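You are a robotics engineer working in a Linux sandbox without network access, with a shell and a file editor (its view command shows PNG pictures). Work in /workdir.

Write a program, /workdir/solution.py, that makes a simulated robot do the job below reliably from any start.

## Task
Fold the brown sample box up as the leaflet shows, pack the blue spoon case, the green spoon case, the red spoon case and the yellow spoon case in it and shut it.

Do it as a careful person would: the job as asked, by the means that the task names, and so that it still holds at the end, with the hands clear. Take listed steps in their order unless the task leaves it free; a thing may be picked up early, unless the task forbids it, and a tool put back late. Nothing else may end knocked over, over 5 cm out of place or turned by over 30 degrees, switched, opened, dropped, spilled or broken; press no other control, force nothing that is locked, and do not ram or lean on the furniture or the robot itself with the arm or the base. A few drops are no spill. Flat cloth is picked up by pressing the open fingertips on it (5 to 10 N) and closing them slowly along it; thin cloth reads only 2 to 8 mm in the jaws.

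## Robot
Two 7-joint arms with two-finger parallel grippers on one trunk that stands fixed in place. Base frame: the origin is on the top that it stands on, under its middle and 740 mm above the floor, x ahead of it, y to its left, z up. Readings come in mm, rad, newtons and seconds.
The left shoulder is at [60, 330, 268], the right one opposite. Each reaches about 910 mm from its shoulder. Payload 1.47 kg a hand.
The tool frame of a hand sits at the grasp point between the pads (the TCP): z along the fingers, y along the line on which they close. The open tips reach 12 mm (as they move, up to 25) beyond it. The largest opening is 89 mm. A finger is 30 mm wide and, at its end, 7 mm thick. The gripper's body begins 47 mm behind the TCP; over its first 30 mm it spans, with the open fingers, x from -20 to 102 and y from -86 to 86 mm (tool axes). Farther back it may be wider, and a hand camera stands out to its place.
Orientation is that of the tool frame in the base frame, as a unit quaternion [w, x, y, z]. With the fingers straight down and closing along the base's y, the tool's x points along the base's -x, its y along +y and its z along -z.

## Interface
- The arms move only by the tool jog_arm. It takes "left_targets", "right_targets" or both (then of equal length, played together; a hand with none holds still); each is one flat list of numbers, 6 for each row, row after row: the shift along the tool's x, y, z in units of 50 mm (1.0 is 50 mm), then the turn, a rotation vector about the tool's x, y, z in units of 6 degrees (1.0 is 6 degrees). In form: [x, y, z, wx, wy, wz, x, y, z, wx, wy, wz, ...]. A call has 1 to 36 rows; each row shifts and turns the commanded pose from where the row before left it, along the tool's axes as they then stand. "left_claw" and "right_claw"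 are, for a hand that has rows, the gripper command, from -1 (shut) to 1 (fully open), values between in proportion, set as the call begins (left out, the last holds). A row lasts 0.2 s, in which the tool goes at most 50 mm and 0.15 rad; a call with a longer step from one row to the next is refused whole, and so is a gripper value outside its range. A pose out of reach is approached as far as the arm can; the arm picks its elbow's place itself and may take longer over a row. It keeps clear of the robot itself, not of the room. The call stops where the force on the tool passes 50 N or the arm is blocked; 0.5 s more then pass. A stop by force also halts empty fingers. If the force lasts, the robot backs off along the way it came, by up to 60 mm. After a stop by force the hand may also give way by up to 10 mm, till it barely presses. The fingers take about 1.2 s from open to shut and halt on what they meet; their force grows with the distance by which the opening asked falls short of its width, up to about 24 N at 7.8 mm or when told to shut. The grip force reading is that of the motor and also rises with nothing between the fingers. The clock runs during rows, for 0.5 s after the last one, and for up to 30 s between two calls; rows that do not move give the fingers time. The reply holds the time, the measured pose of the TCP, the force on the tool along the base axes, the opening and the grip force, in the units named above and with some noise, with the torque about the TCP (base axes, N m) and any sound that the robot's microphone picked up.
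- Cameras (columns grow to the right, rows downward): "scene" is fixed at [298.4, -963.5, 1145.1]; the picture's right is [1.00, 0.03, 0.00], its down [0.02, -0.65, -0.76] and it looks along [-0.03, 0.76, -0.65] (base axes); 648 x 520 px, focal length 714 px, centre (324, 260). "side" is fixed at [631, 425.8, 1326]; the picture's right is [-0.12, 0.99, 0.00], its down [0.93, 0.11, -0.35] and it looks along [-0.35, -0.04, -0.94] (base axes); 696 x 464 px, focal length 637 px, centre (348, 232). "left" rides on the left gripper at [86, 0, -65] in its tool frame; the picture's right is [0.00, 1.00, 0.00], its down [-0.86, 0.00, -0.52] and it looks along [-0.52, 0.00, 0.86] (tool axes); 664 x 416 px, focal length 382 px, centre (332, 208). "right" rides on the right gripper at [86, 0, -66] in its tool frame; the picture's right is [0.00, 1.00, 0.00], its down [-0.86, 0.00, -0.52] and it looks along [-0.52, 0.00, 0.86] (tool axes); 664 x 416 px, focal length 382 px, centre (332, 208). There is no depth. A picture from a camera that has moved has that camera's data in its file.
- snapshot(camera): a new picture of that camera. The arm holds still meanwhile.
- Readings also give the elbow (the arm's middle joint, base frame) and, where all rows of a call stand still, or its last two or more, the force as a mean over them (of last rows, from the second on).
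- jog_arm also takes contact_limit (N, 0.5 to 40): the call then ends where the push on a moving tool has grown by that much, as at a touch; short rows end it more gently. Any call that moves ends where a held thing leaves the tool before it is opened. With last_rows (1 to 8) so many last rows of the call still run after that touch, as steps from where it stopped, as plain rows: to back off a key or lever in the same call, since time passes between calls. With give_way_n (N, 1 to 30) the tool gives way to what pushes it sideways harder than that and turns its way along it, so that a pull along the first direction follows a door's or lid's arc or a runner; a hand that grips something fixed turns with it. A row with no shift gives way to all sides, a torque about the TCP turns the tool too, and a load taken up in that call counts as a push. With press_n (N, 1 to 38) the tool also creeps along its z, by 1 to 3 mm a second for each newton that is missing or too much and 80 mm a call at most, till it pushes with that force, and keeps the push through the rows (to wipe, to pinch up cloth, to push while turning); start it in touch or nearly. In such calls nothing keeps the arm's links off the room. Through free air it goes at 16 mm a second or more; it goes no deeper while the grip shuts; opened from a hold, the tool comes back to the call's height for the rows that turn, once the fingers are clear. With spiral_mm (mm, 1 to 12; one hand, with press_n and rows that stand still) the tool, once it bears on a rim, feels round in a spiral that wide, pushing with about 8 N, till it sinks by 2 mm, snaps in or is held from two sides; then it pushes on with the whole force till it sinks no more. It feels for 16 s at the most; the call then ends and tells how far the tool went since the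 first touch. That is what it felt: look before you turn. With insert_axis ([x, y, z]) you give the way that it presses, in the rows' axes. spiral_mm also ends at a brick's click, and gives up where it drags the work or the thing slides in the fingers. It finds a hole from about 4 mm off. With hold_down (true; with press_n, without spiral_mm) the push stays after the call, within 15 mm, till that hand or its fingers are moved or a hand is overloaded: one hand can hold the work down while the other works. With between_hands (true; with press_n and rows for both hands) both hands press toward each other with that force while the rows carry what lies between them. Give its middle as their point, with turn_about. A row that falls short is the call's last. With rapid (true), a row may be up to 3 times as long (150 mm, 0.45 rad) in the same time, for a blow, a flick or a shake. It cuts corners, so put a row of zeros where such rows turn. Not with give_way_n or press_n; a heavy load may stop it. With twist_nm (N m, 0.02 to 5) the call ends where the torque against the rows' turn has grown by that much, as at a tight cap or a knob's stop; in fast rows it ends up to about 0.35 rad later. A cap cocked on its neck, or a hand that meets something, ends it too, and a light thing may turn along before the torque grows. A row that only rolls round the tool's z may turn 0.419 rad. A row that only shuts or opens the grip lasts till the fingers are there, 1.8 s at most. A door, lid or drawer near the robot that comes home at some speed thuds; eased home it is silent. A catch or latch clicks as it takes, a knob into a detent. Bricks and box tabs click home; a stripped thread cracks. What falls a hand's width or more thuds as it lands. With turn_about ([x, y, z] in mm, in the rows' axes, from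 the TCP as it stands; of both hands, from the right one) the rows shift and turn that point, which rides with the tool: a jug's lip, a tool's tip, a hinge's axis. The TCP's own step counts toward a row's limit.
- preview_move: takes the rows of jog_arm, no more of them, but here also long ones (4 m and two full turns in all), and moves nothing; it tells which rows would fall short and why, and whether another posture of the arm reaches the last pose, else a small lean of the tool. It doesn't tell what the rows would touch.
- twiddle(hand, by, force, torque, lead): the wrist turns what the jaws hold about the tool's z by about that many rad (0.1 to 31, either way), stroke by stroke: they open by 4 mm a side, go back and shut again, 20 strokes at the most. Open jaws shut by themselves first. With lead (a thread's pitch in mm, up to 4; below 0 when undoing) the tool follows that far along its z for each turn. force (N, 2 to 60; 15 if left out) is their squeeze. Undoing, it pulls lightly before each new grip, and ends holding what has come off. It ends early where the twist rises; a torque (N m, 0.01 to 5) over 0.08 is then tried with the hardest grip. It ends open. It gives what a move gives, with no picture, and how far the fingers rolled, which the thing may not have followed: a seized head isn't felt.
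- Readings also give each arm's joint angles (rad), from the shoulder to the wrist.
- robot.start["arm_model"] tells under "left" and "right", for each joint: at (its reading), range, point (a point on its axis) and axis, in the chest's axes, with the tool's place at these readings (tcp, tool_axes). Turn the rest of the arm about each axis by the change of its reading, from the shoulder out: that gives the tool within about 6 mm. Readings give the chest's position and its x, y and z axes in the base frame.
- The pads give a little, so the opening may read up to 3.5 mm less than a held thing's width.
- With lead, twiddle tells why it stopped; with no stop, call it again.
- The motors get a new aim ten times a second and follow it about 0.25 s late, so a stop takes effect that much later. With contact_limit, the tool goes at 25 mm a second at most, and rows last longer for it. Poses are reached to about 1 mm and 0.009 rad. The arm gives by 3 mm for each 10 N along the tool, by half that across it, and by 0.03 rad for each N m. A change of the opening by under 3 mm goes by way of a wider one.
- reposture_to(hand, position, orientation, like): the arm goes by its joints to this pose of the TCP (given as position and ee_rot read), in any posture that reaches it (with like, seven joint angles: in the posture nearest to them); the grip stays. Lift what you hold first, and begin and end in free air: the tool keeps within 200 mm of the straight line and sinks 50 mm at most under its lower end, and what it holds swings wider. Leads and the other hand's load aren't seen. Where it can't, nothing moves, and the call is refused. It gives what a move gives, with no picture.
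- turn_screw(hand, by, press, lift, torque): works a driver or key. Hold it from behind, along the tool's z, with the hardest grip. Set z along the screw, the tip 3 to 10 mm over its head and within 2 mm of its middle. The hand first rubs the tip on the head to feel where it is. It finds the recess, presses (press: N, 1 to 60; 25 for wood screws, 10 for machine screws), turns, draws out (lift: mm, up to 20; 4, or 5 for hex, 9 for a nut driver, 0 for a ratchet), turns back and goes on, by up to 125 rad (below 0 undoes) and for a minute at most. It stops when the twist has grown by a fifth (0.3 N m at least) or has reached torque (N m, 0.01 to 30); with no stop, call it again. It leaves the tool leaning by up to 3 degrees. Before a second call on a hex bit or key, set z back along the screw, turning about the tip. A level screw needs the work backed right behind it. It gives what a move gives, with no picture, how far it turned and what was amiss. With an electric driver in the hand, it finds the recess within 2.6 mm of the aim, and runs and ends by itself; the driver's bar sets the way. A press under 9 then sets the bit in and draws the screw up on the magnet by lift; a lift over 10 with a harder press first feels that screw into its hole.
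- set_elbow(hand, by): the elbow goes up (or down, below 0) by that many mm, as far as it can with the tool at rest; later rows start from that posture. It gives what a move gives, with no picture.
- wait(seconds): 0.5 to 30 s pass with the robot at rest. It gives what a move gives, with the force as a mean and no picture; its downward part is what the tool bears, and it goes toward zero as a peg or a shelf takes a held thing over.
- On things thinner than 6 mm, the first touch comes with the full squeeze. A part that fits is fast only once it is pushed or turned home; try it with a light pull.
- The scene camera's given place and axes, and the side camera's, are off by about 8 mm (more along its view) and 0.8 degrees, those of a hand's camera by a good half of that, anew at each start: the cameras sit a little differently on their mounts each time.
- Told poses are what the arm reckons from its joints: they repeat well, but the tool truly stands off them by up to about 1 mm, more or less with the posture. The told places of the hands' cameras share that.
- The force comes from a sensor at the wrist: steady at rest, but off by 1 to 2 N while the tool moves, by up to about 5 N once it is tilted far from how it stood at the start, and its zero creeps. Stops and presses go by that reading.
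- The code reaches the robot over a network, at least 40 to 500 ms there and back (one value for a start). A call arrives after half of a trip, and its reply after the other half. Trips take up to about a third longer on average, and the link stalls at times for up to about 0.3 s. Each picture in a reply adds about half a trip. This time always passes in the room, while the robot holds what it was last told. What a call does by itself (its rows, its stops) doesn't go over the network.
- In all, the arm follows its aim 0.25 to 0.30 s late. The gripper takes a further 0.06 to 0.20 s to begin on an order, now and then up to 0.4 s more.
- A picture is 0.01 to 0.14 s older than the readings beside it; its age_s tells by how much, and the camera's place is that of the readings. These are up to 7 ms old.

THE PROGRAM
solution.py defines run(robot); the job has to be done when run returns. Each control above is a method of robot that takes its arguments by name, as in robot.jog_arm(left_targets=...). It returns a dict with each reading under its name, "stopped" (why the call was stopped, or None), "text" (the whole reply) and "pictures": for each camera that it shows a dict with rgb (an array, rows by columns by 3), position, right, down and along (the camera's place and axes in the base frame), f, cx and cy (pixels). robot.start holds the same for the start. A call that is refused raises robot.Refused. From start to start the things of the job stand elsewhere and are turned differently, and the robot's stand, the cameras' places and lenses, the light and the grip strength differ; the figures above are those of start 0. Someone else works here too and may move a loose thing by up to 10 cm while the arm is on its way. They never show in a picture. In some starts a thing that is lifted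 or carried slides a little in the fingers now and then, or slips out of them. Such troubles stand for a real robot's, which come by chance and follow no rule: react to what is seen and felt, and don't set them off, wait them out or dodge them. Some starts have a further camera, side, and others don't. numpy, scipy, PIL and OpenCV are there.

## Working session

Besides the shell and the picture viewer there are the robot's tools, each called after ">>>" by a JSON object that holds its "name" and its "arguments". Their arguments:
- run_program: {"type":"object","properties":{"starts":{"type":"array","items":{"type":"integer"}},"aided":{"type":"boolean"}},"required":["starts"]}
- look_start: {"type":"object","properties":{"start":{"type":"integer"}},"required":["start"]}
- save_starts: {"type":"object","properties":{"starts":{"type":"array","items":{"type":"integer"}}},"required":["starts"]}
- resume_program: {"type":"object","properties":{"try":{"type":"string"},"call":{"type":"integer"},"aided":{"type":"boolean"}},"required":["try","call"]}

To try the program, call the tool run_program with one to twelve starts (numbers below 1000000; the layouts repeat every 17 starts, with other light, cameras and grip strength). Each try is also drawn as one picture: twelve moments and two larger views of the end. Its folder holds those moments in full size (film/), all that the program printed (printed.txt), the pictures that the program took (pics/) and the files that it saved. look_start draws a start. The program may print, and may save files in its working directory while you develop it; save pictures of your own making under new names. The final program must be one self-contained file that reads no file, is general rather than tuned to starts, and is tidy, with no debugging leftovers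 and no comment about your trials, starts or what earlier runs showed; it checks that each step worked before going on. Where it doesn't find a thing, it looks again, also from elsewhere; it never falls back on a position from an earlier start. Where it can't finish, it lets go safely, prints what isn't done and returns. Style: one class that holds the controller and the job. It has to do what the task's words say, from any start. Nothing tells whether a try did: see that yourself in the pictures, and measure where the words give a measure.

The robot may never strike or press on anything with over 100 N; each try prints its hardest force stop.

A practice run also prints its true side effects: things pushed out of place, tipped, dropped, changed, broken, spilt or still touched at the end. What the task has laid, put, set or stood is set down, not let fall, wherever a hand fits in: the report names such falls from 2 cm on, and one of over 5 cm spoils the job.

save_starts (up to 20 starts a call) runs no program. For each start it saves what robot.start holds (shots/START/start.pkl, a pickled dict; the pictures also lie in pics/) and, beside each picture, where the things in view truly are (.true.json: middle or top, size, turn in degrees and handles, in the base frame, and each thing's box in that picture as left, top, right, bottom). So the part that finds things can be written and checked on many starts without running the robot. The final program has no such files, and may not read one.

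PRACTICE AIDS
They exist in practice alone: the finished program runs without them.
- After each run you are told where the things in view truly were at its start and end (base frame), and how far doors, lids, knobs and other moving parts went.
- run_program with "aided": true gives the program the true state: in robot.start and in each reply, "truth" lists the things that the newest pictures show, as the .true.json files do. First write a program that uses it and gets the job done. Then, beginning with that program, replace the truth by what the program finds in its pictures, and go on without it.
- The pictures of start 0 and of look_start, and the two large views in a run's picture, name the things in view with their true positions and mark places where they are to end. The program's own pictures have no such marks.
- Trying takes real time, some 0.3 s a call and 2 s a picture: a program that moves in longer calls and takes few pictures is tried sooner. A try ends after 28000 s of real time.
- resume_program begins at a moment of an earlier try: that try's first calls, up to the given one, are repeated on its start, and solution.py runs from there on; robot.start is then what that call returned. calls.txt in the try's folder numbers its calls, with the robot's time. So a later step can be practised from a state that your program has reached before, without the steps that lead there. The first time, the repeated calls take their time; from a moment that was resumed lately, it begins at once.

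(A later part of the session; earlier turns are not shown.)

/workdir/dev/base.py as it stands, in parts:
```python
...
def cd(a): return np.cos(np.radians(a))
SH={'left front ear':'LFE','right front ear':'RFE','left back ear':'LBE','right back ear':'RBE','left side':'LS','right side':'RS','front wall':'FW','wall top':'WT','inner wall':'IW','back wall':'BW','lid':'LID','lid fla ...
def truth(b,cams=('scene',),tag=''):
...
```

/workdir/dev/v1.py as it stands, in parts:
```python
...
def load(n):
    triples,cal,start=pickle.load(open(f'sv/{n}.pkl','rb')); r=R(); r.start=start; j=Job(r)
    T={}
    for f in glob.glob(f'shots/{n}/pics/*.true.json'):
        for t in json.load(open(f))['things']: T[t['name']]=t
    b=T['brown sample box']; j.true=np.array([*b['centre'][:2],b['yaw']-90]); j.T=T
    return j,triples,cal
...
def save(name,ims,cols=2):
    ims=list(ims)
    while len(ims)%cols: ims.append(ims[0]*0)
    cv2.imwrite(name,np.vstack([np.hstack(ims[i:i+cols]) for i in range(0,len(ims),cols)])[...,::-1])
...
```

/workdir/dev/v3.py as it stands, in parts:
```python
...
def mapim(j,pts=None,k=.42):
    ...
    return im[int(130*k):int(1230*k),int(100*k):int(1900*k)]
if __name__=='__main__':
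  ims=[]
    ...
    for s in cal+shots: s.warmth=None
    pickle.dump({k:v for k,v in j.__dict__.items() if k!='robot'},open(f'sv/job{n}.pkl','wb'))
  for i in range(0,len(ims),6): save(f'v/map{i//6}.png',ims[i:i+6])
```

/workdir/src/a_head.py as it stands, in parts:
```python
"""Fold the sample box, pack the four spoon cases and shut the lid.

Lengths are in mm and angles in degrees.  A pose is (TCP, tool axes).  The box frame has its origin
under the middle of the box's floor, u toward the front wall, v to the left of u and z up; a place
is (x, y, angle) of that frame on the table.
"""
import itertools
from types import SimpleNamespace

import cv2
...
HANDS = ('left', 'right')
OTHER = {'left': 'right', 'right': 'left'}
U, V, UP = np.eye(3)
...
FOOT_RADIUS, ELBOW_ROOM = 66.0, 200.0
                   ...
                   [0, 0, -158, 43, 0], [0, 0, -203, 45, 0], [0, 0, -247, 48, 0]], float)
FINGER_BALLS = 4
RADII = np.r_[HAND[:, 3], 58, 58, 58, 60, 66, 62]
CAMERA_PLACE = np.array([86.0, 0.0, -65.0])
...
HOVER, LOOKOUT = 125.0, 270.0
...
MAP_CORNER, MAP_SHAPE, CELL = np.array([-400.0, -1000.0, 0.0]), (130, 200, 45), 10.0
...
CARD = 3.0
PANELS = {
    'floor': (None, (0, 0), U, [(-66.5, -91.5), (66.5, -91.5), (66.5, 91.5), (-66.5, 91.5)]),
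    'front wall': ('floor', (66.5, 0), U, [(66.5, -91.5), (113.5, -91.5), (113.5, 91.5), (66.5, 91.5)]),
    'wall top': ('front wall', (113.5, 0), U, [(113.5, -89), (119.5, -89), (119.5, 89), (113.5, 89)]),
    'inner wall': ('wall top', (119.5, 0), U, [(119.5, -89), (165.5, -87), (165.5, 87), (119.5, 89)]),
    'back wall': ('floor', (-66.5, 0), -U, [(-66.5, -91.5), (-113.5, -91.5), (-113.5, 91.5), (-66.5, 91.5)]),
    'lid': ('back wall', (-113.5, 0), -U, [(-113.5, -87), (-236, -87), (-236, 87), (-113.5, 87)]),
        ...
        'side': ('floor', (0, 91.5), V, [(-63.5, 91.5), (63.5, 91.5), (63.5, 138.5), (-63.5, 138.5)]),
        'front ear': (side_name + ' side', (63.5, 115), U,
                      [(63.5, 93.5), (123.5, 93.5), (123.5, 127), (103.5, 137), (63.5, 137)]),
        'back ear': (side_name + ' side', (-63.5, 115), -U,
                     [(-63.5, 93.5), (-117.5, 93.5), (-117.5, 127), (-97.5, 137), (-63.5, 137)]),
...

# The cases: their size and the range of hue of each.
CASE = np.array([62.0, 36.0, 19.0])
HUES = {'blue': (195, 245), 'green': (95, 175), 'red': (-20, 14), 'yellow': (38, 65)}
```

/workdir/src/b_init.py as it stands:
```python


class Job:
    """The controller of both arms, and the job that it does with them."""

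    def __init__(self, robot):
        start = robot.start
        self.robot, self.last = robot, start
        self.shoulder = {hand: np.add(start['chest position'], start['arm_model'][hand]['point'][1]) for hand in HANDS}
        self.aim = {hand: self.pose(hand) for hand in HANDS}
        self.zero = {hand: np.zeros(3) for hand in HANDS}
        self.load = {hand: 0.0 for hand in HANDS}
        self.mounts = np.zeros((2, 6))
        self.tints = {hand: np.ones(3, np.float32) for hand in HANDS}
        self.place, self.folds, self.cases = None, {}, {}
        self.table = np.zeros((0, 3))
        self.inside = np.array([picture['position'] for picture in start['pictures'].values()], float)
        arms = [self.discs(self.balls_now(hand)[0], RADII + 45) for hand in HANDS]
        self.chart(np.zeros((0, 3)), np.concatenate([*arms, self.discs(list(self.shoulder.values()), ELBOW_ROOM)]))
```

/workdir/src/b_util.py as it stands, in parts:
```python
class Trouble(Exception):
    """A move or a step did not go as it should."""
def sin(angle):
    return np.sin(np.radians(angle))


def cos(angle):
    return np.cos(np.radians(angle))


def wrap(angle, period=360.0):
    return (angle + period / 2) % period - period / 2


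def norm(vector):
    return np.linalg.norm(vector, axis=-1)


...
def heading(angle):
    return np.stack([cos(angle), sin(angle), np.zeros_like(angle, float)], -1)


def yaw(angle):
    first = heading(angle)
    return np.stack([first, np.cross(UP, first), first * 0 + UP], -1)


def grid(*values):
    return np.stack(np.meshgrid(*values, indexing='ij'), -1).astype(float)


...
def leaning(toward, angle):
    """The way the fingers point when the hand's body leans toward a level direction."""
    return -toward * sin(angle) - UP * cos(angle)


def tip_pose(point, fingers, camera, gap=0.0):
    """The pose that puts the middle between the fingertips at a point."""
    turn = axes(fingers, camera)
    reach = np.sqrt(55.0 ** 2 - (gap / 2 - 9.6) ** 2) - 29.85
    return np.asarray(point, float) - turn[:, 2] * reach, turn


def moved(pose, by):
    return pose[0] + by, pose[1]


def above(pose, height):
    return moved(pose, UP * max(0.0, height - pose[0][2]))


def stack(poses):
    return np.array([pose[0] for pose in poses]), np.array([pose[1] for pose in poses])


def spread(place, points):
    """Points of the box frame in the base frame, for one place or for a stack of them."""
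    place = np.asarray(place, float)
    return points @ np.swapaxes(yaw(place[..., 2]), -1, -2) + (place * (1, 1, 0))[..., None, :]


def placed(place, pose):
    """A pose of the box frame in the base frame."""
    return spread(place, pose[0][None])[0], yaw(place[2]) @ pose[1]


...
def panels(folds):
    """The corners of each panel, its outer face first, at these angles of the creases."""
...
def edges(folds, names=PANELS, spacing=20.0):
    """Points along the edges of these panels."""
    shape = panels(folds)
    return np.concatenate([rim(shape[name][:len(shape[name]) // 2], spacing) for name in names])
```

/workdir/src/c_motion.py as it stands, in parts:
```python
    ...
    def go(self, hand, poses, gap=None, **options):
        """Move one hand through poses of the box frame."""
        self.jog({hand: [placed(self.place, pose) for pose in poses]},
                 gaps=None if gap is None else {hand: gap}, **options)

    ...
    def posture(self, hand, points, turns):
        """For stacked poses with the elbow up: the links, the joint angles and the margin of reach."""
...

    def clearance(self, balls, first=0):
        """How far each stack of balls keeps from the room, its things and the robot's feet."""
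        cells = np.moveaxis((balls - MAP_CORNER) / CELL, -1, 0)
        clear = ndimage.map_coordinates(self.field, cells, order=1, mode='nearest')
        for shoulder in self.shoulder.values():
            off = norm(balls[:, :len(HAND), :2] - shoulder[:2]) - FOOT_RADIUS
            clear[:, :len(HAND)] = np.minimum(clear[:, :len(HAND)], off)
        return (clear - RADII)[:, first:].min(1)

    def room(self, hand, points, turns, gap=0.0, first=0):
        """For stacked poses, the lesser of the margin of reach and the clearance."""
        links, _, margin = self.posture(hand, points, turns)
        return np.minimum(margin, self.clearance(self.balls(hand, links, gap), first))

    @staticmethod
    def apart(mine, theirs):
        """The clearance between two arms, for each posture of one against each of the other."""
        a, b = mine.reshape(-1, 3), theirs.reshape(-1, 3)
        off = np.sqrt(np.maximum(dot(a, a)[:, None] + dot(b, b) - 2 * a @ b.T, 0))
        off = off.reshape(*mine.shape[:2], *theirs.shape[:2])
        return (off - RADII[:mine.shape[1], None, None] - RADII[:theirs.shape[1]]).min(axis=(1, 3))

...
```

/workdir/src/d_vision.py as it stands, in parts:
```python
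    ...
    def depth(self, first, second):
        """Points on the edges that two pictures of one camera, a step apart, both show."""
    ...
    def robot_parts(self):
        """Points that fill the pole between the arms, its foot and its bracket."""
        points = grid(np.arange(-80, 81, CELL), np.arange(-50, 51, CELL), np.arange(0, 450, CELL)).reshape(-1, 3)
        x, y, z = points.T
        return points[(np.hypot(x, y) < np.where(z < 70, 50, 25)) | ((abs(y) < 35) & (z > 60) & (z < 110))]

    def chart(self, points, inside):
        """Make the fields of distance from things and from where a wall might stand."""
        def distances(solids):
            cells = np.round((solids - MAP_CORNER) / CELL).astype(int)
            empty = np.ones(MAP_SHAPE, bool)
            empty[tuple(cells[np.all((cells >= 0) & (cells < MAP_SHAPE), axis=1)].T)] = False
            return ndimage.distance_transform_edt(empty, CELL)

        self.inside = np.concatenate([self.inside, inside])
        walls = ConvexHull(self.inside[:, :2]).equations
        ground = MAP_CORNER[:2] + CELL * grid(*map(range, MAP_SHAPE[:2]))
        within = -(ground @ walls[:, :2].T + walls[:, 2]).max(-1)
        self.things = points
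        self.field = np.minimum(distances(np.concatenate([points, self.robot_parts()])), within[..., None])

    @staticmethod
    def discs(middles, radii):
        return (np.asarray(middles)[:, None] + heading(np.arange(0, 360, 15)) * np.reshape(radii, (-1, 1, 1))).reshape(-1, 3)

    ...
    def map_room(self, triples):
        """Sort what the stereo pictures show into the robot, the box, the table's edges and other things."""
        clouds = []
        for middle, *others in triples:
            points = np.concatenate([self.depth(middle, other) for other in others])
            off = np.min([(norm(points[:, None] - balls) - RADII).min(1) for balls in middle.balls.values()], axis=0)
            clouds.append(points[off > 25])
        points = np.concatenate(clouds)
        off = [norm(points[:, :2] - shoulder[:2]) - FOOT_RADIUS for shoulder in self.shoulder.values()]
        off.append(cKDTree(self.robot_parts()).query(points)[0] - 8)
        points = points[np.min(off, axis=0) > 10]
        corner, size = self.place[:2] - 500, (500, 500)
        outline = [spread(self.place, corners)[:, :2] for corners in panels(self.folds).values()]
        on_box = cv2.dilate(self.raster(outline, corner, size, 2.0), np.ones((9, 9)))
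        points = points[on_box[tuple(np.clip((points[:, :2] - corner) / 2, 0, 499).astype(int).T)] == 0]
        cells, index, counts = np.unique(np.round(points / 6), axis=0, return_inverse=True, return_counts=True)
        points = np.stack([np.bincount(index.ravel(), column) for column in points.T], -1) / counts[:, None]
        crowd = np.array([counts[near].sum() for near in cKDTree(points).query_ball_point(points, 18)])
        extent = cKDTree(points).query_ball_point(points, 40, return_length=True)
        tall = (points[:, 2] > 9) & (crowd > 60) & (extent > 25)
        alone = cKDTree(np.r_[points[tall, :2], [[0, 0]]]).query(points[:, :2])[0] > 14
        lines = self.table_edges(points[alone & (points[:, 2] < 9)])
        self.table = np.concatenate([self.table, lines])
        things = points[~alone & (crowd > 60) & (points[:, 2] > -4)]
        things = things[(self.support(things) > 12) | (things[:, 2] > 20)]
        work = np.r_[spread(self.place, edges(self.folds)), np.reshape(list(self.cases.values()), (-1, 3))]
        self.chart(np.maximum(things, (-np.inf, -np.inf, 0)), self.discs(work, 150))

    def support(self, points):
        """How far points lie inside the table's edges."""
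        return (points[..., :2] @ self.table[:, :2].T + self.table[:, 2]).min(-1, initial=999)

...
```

```bash
cd /workdir; cat >> src/b_util.py <<'E'


def family(name):
    """A panel and all that hang on it."""
    return [name] * (name in PANELS) + [kin for child in PANELS if PANELS[child][0] == name for kin in family(child)]


def stance(work, hold=(), gaps=(0, 0), hands=HANDS, **details):
    """A way to do a step: key poses of the working and the holding hand, their openings, and who may work."""
    return SimpleNamespace(work=work, hold=hold, gaps=gaps, hands=hands, **details)


def holding(point, away, camera):
    """The pose of shut fingertips on flat card, with the hand leaning away from the work."""
    return tip_pose(point + CARD * UP, leaning(away, 15), camera)


def upright(origin, out, camera):
    """A function that gives the pose of shut, upright fingertips by distance out from a point and height."""
    return lambda distance, height: tip_pose(origin + out * distance + UP * height, -UP, camera)


def lid_end(back, lid):
    """Where the lid's far crease is at these angles of the back wall and the lid."""
    return LID_PIVOT + BACK_HEIGHT * rising(back) + LID_LENGTH * rising(back + lid)


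def rising(angle):
    """The direction of a panel behind the floor that has risen by an angle."""
    return UP * sin(angle) - U * cos(angle)


def pushing(point, lean, camera, under=0.0, gap=0.0):
    """The pose in which the front finger, leaning back, has a point on its face this far from its tip."""
    fingers, face = leaning(-U, lean), rising(180 - lean)
    return tip_pose(point + fingers * under - face * (gap / 2 + min(12, 6.5 + under / 4)), fingers, camera, gap)
E
python - <<'E'
s=open('/workdir/src/a_head.py').read()
s=s.replace("""
# The cases: their size""","""LID_PIVOT, BACK_HEIGHT, LID_LENGTH = np.array([-66.5, 0, CARD / 2]), 47.0, 122.5
ROLLED = dict.fromkeys(['front wall', 'wall top', 'inner wall', 'left side', 'right side',
                        'left front ear', 'right front ear'], 90.0)
SHUT = dict.fromkeys(['back wall', 'lid', 'flap', 'left wing', 'right wing', 'left back ear', 'right back ear'], 90.0)

# The cases: their size""")
s=s.replace("# The cases: their size and the range of hue of each.","# The cases: their size, the range of hue of each, and their places in the box.")
s=s.replace("""'yellow': (38, 65)}
""","""'yellow': (38, 65)}
SLOTS = np.array([(u, v, 0) for u in (-29, 23) for v in (-42, 42)], float)
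GRASP_GAP, GRASP_HEIGHT = 58.0, 8.0
""")
open('/workdir/src/a_head.py','w').write(s)
E
cat > src/e_plan.py <<'E'

    # ------------------------------------------------------------------ the ways to do each step

    def steps(self):
        """What is still to do, in its order: a name, a function for its stances and one that does it."""
        creases = [(self.crease_stances, self.crease)]
        steps = [*itertools.product(['left side', 'right side'], creases),
                 *itertools.product([name for name in PANELS if 'ear' in name], [(self.ear_stances, self.tuck_ear)]),
                 ('front wall', (self.front_stances, self.roll_front)),
                 *itertools.product(['left wing', 'right wing', 'flap'], creases),
                 *itertools.product(HUES, [(self.case_stances, self.pack)]),
                 ('back wall', (self.back_stances, self.raise_back)),
                 ('lid', (self.lid_stances, self.shut_lid))]
        return [(name, *functions) for name, functions in steps if name not in self.done]

    def crease_stances(self, name):
        _, crease, out, corners = PANELS[name]
        along, length = np.cross(UP, out), ((corners - np.array(crease)) @ out[:2]).max()
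        middle = np.array([0, crease[1], 0] if 'side' in name else [*crease, 0], float)
        ways = []
        for shift in (0,) if 'wing' in name else (0, -32, 32):
            origin = middle + along * shift
            for camera, other in itertools.product((along, -along), repeat=2):
                at = upright(origin, out, camera)
                hold = holding(origin - out * (114 if name == 'flap' else 140), -out, other)
                ways.append(stance([at(length + 14, 0), at(-28, 8)], [hold], at=at, out=out, length=length))
        return ways

    def ear_stances(self, name):
        _, crease, out, _ = PANELS[name]
        side = V * np.sign(crease[1])
        sweep = []
        for angle in np.linspace(-50, 165, 18):
            face = out * sin(angle) + side * cos(angle)
            sweep.append(out * 63.5 + side * 91.5 + UP * 16 + 36 * (out * cos(angle) - side * sin(angle))
                         + face * (1.5 + 15 * abs(face[0]) + 12 * abs(face[1])))
        return [stance([tip_pose(point, -UP, camera) for point in sweep[::5] + sweep[-1:]],
                       [holding(U * shift - side * 50, -side, other)], path=[tip_pose(p, -UP, camera) for p in sweep])
                for shift in (0, -25, 25) for camera, other in itertools.product((U, -U), repeat=2)]

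    def front_stances(self, name):
        ways = []
        for side in (V, -V):
            edge, at = upright(113.5 * U + 15 * side, U, side), upright(30 * side, U, side)
            ways.append(stance([edge(66, 0), at(167, 110), at(56, 8)], [holding(-25 * U - 48 * side, -U, -side)],
                               gaps=(40, 0), edge=edge, at=at))
        return ways

    def grasps(self, colour):
        """Hands and poses that can take a case by its width, with the camera's lean from upright."""
        case, found = self.cases[colour], []
        for lean, turn, hand in itertools.product((0, 15, -15, 28, -28, 40, -40), (0, 180), HANDS):
            along = heading(case[2] + turn)
            pose = tip_pose(case * (1, 1, 0) + UP * (GRASP_HEIGHT + 15 * abs(sin(lean))), leaning(along, lean), along, 36)
            pose = moved(pose, along * 8 * sin(lean))
            poses = [pose, above(pose, HOVER)]
            if self.room(hand, *stack(poses), GRASP_GAP, first=LINK_BALLS).min() > 0 \
                    and self.room(hand, *stack(poses), GRASP_GAP, things=False).min() > 0:
                found.append((hand, pose, lean, case[2] + turn))
        return found

    def case_stances(self, name):
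        ways, leans = [], {}
        for hand, grasp, lean, angle in self.grasps(name):
            if abs(lean) > leans.setdefault(hand, abs(lean)):
                continue
            held = yaw(-angle) @ (grasp[0] - self.cases[name] * (1, 1, 0)), yaw(-angle) @ grasp[1]
            for slot, turn in itertools.product(set(range(len(SLOTS))) - set(self.slots.values()), (90, -90)):
                pose = placed(SLOTS[slot] + UP * turn, moved(held, -UP))
                if pose[1][1, 2] * SLOTS[slot][1] > -5:
                    ways.append(stance([pose], gaps=(44, 0), hands=[hand], grasp=grasp, slot=slot, cost=abs(lean) / 4))
        return ways

    def back_stances(self, name):
        ways = []
        for camera, other in itertools.product((V, -V), repeat=2):
            pinch = [tip_pose(LID_PIVOT + 169.5 * rising(angle) + 14 * rising(87 + .8 * angle),
                              leaning(U, .8 * angle - 3), camera) for angle in range(0, 46, 5)]
            push = [pushing(LID_PIVOT + (169 - angle / 12) * rising(angle), 30 - max(0, angle - 50) / 2, camera, 25)
                    for angle in [12, *range(20, 96, 5)]]
            ways.append(stance([pinch[0], pinch[-1], moved(push[0], -32 * U), push[8], push[-1]],
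                               [tip_pose(PINCH, -UP, other)], gaps=(24, 24), pinch=pinch, push=push))
        return ways

    def lid_stances(self, name):
        def stop(u, z):
            pose = tip_pose((u, 0, z), leaning(U, 22), U, 80)
            return moved(pose, 15 * pose[1][:, 0])

        ways = []
        for camera in (V, -V):
            def press(lid, u=3.5, camera=camera):
                pose = tip_pose((u, 0, 48.5 + ((u + 66.5) * cos(lid) + 1.5) / sin(lid)), leaning(-U, 30), camera, 84)
                return moved(pose, -42 * rising(150))

            push = []
            for angle in np.linspace(16, 68, 14):
                share = np.clip((2 * angle - 60) / 50, 0, 1)
                low = pushing(lid_end(angle, angle), 30, camera, 27, 84)
                high = pushing(lid_end(angle, angle) - 36.5 * rising(2 * angle) + 1.5 * rising(2 * angle - 90), 30, camera, 0, 84)
                push.append(moved(low, share * (high[0] - low[0])))
            ways.append(stance([moved(push[0], -20 * U), push[7], press(90)], [stop(106, 22.5), stop(53, 68)],
                               gaps=(84, 80), push=push, press=press, stop=stop))
        return ways

    # ------------------------------------------------------------------ where a step can be done

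    def arm_at(self, hand, poses, gap, places):
        """For each place of the box: the least margin of an arm in these poses, and its balls."""
        points, turns = stack(poses)
        points = spread(places, points)
        links, joints, margin = self.posture(hand, points.reshape(-1, 3), (yaw(places[:, 2])[:, None] @ turns).reshape(-1, 3, 3))
        balls = self.balls(hand, links, gap)
        margin = np.minimum(margin, self.clearance(balls)).reshape(points.shape[:2])
        margin = np.where(points[..., 2] < 32, np.minimum(margin, self.support(points) - 10), margin).min(1)
        margin[np.ptp(joints[:, 6].reshape(points.shape[:2]), axis=1) > 3] = -99
        return margin, balls.reshape(*points.shape[:2], *balls.shape[1:])

    def leeway(self, name, ways, places):
        """For each place of the box: the margin of the best way to do a step, that way and the hand that works."""
        options = [(way, hand) for way in ways for hand in way.hands]
        margins = np.full((len(options) + 1, len(places)), -99.0)
        limit = np.minimum(self.support(places) - 60, 40)
        if family(name):
            points = spread(places, edges(self.folds, family(name)))
            limit = np.min([limit, self.off_robot(points).min(1), self.off_things(points).min(1) - 2], axis=0)
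        for row, (way, hand) in zip(margins, options):
            left = np.flatnonzero(limit > np.maximum(margins.max(0), -5))
            if len(left):
                margin, mine = self.arm_at(hand, [*way.work, above(way.work[0], HOVER)], way.gaps[0], places[left])
                keep = margin > -5
                left, margin, mine = left[keep], np.minimum(margin, limit[left])[keep], mine[keep]
            if len(left) and way.hold:
                held, theirs = self.arm_at(OTHER[hand], way.hold, way.gaps[1], places[left])
                margin = np.minimum(margin, held)
                for k in np.flatnonzero(margin > -5):
                    margin[k] = min(margin[k], self.apart(mine[k], theirs[k], arms=True).min())
            if len(left):
                row[left] = margin
        best = margins[:-1].argmax(0) if options else np.zeros(len(places), int)
        return margins.max(0), [options[k] for k in best] if options else []

    def off_robot(self, points):
        """How far points stay from the arms' feet and from the pole."""
        feet = [norm(points[..., :2] - shoulder[:2]) - FOOT_RADIUS for shoulder in self.shoulder.values()]
        pole = norm(points[..., :2] - np.clip(points[..., :1], -25, 35) * (points[..., 2:] > 52) * (1, 0)) - 50
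        return np.min([*feet, pole], axis=0)

    def off_things(self, points):
        cells = np.moveaxis((points - MAP_CORNER)[..., :2] / CELL, -1, 0)
        return ndimage.map_coordinates(self.ground, cells, order=1, mode='nearest')

    # ------------------------------------------------------------------ moving the box

    def handles(self):
        """Poses and openings with which a hand can move the box: a pinch of the front wall, or a press on flat card."""
        if 'front wall' in self.done:
            return [(tip_pose(PINCH, -UP, camera), 24) for camera in (V, -V)]
        flat = max(self.folds.values(), default=0) < 20
        spots = [0, -175] + [105] * (max(self.folds.get(name, 0) for name in family('front wall')) < 4)
        return [(tip_pose((u, 0, CARD), -UP, camera, 60), 60) for u in spots for camera in (U, -U, V, -V)[:2 + 2 * flat]]

    def way_out(self, places, shape):
        """The costs and the predecessors of ways from the box's place; layer 0 is for a box that is let go."""
        here = np.argmin(norm(places - self.place))
        outline = edges(self.folds, spacing=30)
        points = spread(places, outline)
        gaps = np.array([self.off_things(points).min(1) - 12, self.support(points).min(1) + 35,
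                         self.off_robot(points[:, outline[:, 2] > 15]).min(1, initial=99) - 8])
        allowed = np.all(gaps > np.minimum(gaps[:, [here]] - 3, 0), axis=0)
        toll = 1 + np.maximum(20 - gaps, 0).sum(0) / 6 + np.maximum(-self.off_robot(points).min(1), 0) / 25
        grips = [(hand, *handle) for hand in HANDS for handle in self.handles()]
        layers = np.zeros((len(grips) + 1, len(places)), bool)
        layers[0] = allowed
        for layer, (hand, pose, gap) in zip(layers[1:], grips):
            layer[allowed] = self.arm_at(hand, [pose, above(pose, HOVER)], gap, places[allowed])[0] > 2
        nodes = np.arange(layers.size).reshape(layers.shape)
        links = [(nodes[0][layer], own[layer], np.full(layer.sum(), 200.0)) for layer, own in zip(layers[1:], nodes[1:])]
        cells = np.arange(len(places)).reshape(shape)
        for step in list(itertools.product((-1, 0, 1), repeat=3))[:13]:
            onward = np.roll(cells, step, (0, 1, 2)).ravel()
            length = norm((places[onward] - places)[:, :2])
            layer, start = np.nonzero(layers[1:] & layers[1:, onward] & (length < 50))
            cost = np.hypot(length[start], 30 * step[2]) * np.maximum(toll[start], toll[onward[start]])
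            links.append((nodes[layer + 1, start], nodes[layer + 1, onward[start]], cost))
        first, second, cost = map(np.concatenate, zip(*links))
        graph = sparse.csr_matrix((cost, (first, second)), (layers.size, layers.size))
        costs, before = dijkstra(graph, directed=False, indices=here, return_predecessors=True)
        return costs[:len(places)] + 60 * toll, before, grips

    def plan_move(self, steps):
        """The first leg of the way to a place where as many of the next steps as may be can be done."""
        x, y, angle = self.place
        places = grid(np.arange(x % 25 - 50, 600, 25), np.arange(y % 25 - 675, 675, 25), angle + np.arange(0, 360, 10))
        shape, places = places.shape[:3], places.reshape(-1, 3)
        costs, before, grips = self.way_out(places, shape)
        goals, least = np.flatnonzero(np.isfinite(costs) & (before[:len(places)] >= 0)), np.full(len(places), 25.0)
        for number, (name, stances, _) in enumerate(steps):
            margin = self.leeway(name, stances(name), places[goals])[0] if len(goals) else np.zeros(0)
            needed = 8 if number or not (margin > 1).any() else min(8, margin.max() - 1)
            if not (margin > needed).any():
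                if not number:
                    raise Trouble('there is no place for the box where the %s can be reached' % name)
                break
            least[goals] = np.minimum(least[goals], margin)
            goals = goals[margin > needed]
        way = [goals[np.argmin(costs[goals] - 40 * least[goals])]]
        self.goal = places[way[0]]
        while before[way[0]] >= 0:
            way.insert(0, before[way[0]])
        layer = way[1] // len(places)
        leg = places[[node % len(places) for node in itertools.takewhile(lambda n: n // len(places) == layer, way[1:])]]
        leg[:, 2] = np.unwrap(leg[:, 2], period=360)
        leg[1:-1] = (leg[:-2] + 2 * leg[1:-1] + leg[2:]) / 4
        return *grips[layer - 1], leg
E
python - <<'E'
import re
p='/workdir/src/'
s=open(p+'a_head.py').read()
s=s.replace("FINGER_BALLS = 4\n","LINK_BALLS, WRIST_BALLS = 6, 14\n")
s=s.replace("ROLLED = dict","PINCH = np.array([63.5, 0, 14])\nROLLED = dict")
open(p+'a_head.py','w').write(s)
s=open(p+'c_motion.py').read()
s=s.replace('''    def clearance(self, balls, first=0):
        """How far each stack of balls keeps from the room, its things and the robot's feet."""
        cells = np.moveaxis((balls - MAP_CORNER) / CELL, -1, 0)
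        clear = ndimage.map_coordinates(self.field, cells, order=1, mode='nearest')
''','''    def clearance(self, balls, first=0):
        """How far each stack of balls keeps from the room's things, from this ball on, and from the robot's feet."""
        cells = np.moveaxis((balls - MAP_CORNER) / CELL, -1, 0)
        clear = ndimage.map_coordinates(self.field, cells, order=1, mode='nearest')
        clear[:, :first] = np.inf
''').replace("return (clear - RADII)[:, first:].min(1)","return (clear - RADII).min(1)")
s=s.replace('''    def apart(mine, theirs):
        """The clearance between two arms, for each posture of one against each of the other."""''','''    def apart(mine, theirs, hands=True):
        """The clearance between two arms, for each posture of one against each of the other."""''')
s=s.replace('''        return (off - RADII[:mine.shape[1], None, None] - RADII[:theirs.shape[1]]).min(axis=(1, 3))''','''        if not hands:
            off[:, :WRIST_BALLS, :, :WRIST_BALLS] = np.inf
        return (off - RADII[:, None, None] - RADII).min(axis=(1, 3))''')
open(p+'c_motion.py','w').write(s)
s=open(p+'e_plan.py').read()
s=s.replace("arms=True","hands=False")
s=s.replace('''            poses = [pose, above(pose, HOVER)]
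            if self.room(hand, *stack(poses), GRASP_GAP, first=LINK_BALLS).min() > 0 \\
                    and self.room(hand, *stack(poses), GRASP_GAP, things=False).min() > 0:''','''            if self.room(hand, *stack([pose, above(pose, HOVER)]), GRASP_GAP, first=LINK_BALLS).min() > 0:''')
s=s.replace(", slot=slot, cost=abs(lean) / 4)",", slot=slot)")
open(p+'e_plan.py','w').write(s)
s=open(p+'d_vision.py').read()
s=s.replace('''        self.things = points
        self.field = np.minimum(distances(np.concatenate([points, self.robot_parts()])), within[..., None])
''','''        self.things = points
        self.field = np.minimum(distances(np.concatenate([points, self.robot_parts()])), within[..., None])
        self.ground = np.minimum(cKDTree(points[:, :2]).query(ground)[0], within)
''')
s=s.replace('''        work = np.r_[spread(self.place, edges(self.folds)), np.reshape(list(self.cases.values()), (-1, 3))]
        self.chart(np.maximum(things, (-np.inf, -np.inf, 0)), self.discs(work, 150))''','''        things[:, 2] = np.maximum(things[:, 2], 0)
        unseen = things[things[:, 2] > 100, None] + UP * np.arange(20, 160, 20)[:, None]
        work = np.r_[spread(self.place, edges(self.folds)), np.reshape(list(self.cases.values()), (-1, 3))]
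        self.chart(np.r_[things, unseen.reshape(-1, 3)], self.discs(work, 150))''')
open(p+'d_vision.py','w').write(s)
s=open(p+'b_init.py').read()
s=s.replace("self.place, self.folds, self.cases = None, {}, {}","self.place, self.goal, self.folds, self.cases, self.slots = None, None, {}, {}, {}\n        self.done, self.tries = set(), Counter()")
open(p+'b_init.py','w').write(s)
s=open(p+'a_head.py').read()
s=s.replace("import itertools\n","import itertools\nfrom collections import Counter\n")
open(p+'a_head.py','w').write(s)
E
cat > build.sh <<'E'
#!/bin/bash
cat src/a_head.py src/b_util.py src/b_init.py src/c_motion.py src/d_vision.py src/e_plan.py src/f_ops.py "$@" > solution.py
E
cat > src/f_ops.py <<'E'

    def crease(self): pass
    tuck_ear = roll_front = pack = raise_back = shut_lid = crease
E
./build.sh dev/s3run.py; python dev/v3.py 0 1 2 3 4 5 6 7 8 9 10 11 >/dev/null
cat > dev/p1.py <<'E'
from v3 import *
def job(n):
    j=Job.__new__(Job); j.__dict__.update(pickle.load(open(f'sv/job{n}.pkl','rb'))); j.done=set(); j.slots={}
    j.cases={c:np.r_[j.T[c+' spoon case']['centre'][:2],j.T[c+' spoon case']['yaw']] for c in HUES}
    return j
def finish(j,name,way):
    j.done.add(name)
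    if 'side' in name: j.folds[name]=82; j.folds[name[:-4]+'front ear']=j.folds[name[:-4]+'back ear']=-33
    elif name=='front wall': j.folds.update(ROLLED)
    elif name in HUES: j.slots[name]=way.slot
    elif name=='back wall': j.folds.update({'back wall':25,'lid':24})
    else: j.folds[name]=83
if __name__=='__main__':
  ims=[]
  for n in map(int,sys.argv[1:]):
    j=job(n); log=[]; t0=time.time(); im=mapim(j).copy(); k=.42
    def px(p): return np.int32(np.c_[(900-p[:,1])*k,(770-p[:,0])*k])
    try:
      for it in range(40):
        steps=j.steps()
        if not steps: break
        name,st,act=steps[0]; m,o=j.leeway(name,st(name),j.place[None])
        if m[0]>0 and j.goal is None: finish(j,name,o[0][0]); log.append('%s%s%.0f'%(''.join(w[0] for w in name.split()).upper(),o[0][1][0],m[0]))
        else:
            hand,pose,gap,leg=j.plan_move(steps); j.place=leg[-1]; log.append('>%s%d(%.0f,%.0f,%.0f)'%(hand[0],len(leg),*leg[-1][:2],wrap(leg[-1][2])))
            cv2.polylines(im,[px(leg)],False,(0,0,0),2)
            if norm(wrap(j.place-j.goal))<1:
                j.goal=None
                for c in panels(j.folds).values(): cv2.polylines(im,[px(spread(j.place,c[:len(c)//2]))],True,[(255,0,0),(0,150,0),(0,0,255),(0,0,0)][len(j.done)//4])
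    except Trouble as e: log.append(str(e))
    print(n,' '.join(log),'%.0fs'%(time.time()-t0)); cv2.putText(im,str(n),(5,25),0,1,(0,0,0),2); ims.append(im)
  for i in range(0,len(ims),6): save(f'v/plan{i//6}.png',ims[i:i+6])
E
python dev/p1.py 0 1 2 3 4 5 6 7 8 9 10 11
```

```text
0 LSr13 >r10(295,-19,82) RSl17 LFEl40 LBEr40 RFEl40 RBEr19 FWl23 >r9(320,181,62) LWr13 RWl9 Fr18 Bl18 Gl18 Rl18 Yr18 >r8(320,6,92) BWr18 Lr18 12s
1 >r13(249,-41,60) LSr27 RSl18 LFEl40 LBEr27 RFEl32 >r3(274,-16,80) RBEr14 FWl13 LWr9 RWl3 >r4(299,34,100) Fr23 Bl40 Gl40 Rl40 Yl40 BWr25 Lr24 17s
2 >l10(277,-271,-25) >r8(327,-271,45) LSr28 RSl21 LFEr30 LBEr15 RFEl40 >r5(252,-221,15) RBEl19 FWr9 >l14(227,-171,145) LWl17 RWr10 Fr11 Br40 Gr33 >l7(302,-196,85) Rr22 >r3(327,-171,85) Yr24 BWr25 Lr11 21s
3 >r4(240,-91,48) LSr20 RSl23 LFEl31 >r3(265,-66,68) LBEr40 RFEl40 RBEl12 >l18(315,-166,-82) FWr21 LWr21 >r3(290,-191,-72) RWr21 Fl39 Br40 Gr40 Rl40 there is no place for the box where the yellow can be reached 19s
4 >r4(203,52,-1) LSr13 >r15(253,-148,89) RSl11 LFEr17 LBEr33 RFEl19 >r8(253,2,89) RBEr11 >r3(253,-48,89) FWl25 >r6(253,52,69) LWl22 >r3(253,77,89) RWl15 Fr14 Br37 Gr37 Rl7 Yr37 >r2(253,77,99) BWr25 there is no place for the box where the lid can be reached 28s
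5 >r4(240,-88,48) LSr19 RSl24 LFEl30 >r3(265,-63,68) LBEr40 RFEl40 RBEl13 >l18(315,-213,-82) FWr23 LWr23 >r19(290,62,88) RWl11 Fr20 Br40 Gr40 Rr40 Yr26 BWr10 >r6(315,-63,88) Lr23 19s
6 >r9(239,-26,63) LSr20 RSl9 LFEl30 LBEr30 >r5(314,-26,83) RFEl13 RBEr13 FWl14 >r4(289,24,73) LWr11 RWl12 >r4(314,-26,93) Fr16 Br16 Gr16 Rl16 Yr16 BWr16 Lr16 17s
7 >r7(254,-66,57) LSr23 RSl19 LFEl40 LBEr16 RFEl40 >r2(254,-66,67) RBEl12 >l16(304,-241,-83) FWr34 LWr22 >l2(279,-216,-73) RWr23 Fl40 Br40 Gr40 Rl40 Yl40 >l18(329,-66,87) BWr9 Lr9 20s
8 >l15(114,13,94) >r4(64,38,74) LSr7 there is no place for the box where the right side can be reached 9s
9 >l9(157,-168,-109) >l17(182,-93,51) LSr16 >r7(257,57,81) RSr10 >r5(207,-43,71) LFEl11 LBEr13 RFEl10 >r8(257,132,81) RBEr12 >r10(257,-93,91) FWl23 >r8(232,82,81) LWr27 >r2(257,107,91) RWl16 Fr20 Br40 Gr40 Rr40 Yr40 BWr14 there is no place for the box where the lid can be reached 28s
10 >r5(239,-22,62) LSr29 RSl12 LFEl31 LBEr28 RFEl12 >r16(314,-122,-78) RBEl11 FWr10 LWl9 >r18(264,103,92) RWl14 Fr22 Br40 Gl40 Rr40 Yr40 BWr23 >r6(314,-22,92) Lr24 17s
11 LSr22 >r9(272,-66,84) RSl18 LFEl40 LBEr40 RFEl20 >r19(297,-141,-86) RBEl21 FWr17 LWl13 >r19(297,109,94) RWr17 Fr29 Br40 Gr40 Rl40 Yl40 BWr25 >r6(322,9,94) Lr16 16s
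```

View /workdir/v/plan1.png

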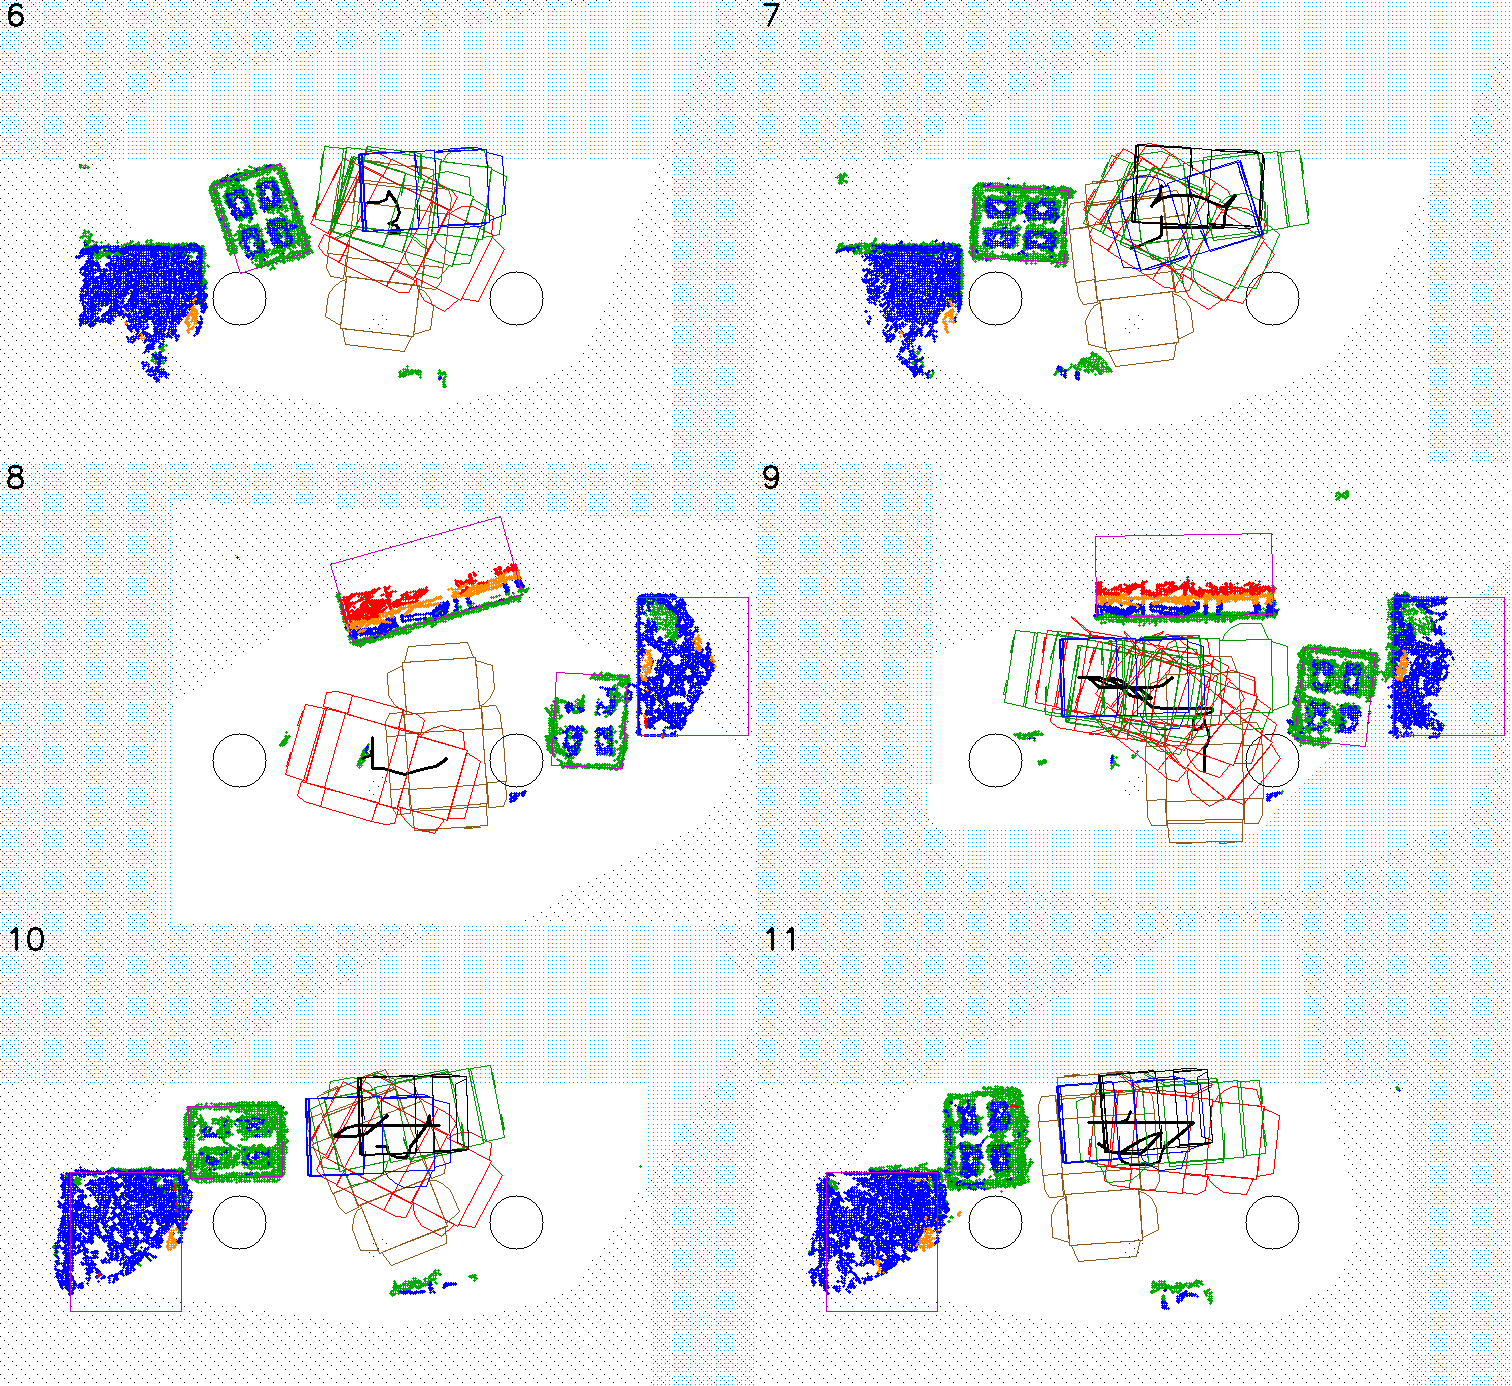

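```bash
cd /workdir; cat > dev/v4.py <<'E'
from p1 import *
im=np.full((700,1500,3),255,np.uint8); top=[]
for n in (0,1,3,6,7,8,9,10):
    j=job(n); _,triples,cal=load(n)
    for m,*o in triples:
        for s in (m,*o): s.hidden=cv2.dilate(cv2.morphologyEx((s.rgb.max(2)<62).astype(np.uint8),cv2.MORPH_OPEN,np.ones((7,7))),np.ones((7,7)))>0
        P=np.concatenate([j.depth(m,x) for x in o])
        for k,h in enumerate(HANDS):
            d=P-j.shoulder[h]*(1,1,0); d=d[norm(d[:,:2])<115][::3]
            for p in d: im[int(np.clip(660-p[2]*2.2,0,699)),int(norm(p[:2])*2.2)+k*260]=(0,0,0) if p[0]>0 else (255,0,0)
            for p in d[d[:,2]<200]: im[int(350-p[0]*2),int(780+k*480-p[1]*2)]=(0,170,0) if p[2]<20 else (0,0,255) if p[2]<60 else (255,0,0)
for k in (0,1):
    for r in (50,66): im[:,int(r*2.2)+k*260]=(0,200,0); cv2.circle(im,(780+k*480,350),2*r,(0,0,0))
for z in range(0,300,50): im[int(660-z*2.2),:520]=(0,200,200)
save('v/foot.png',[im],1)
E
python dev/v4.py
```

```text
(no output)
```

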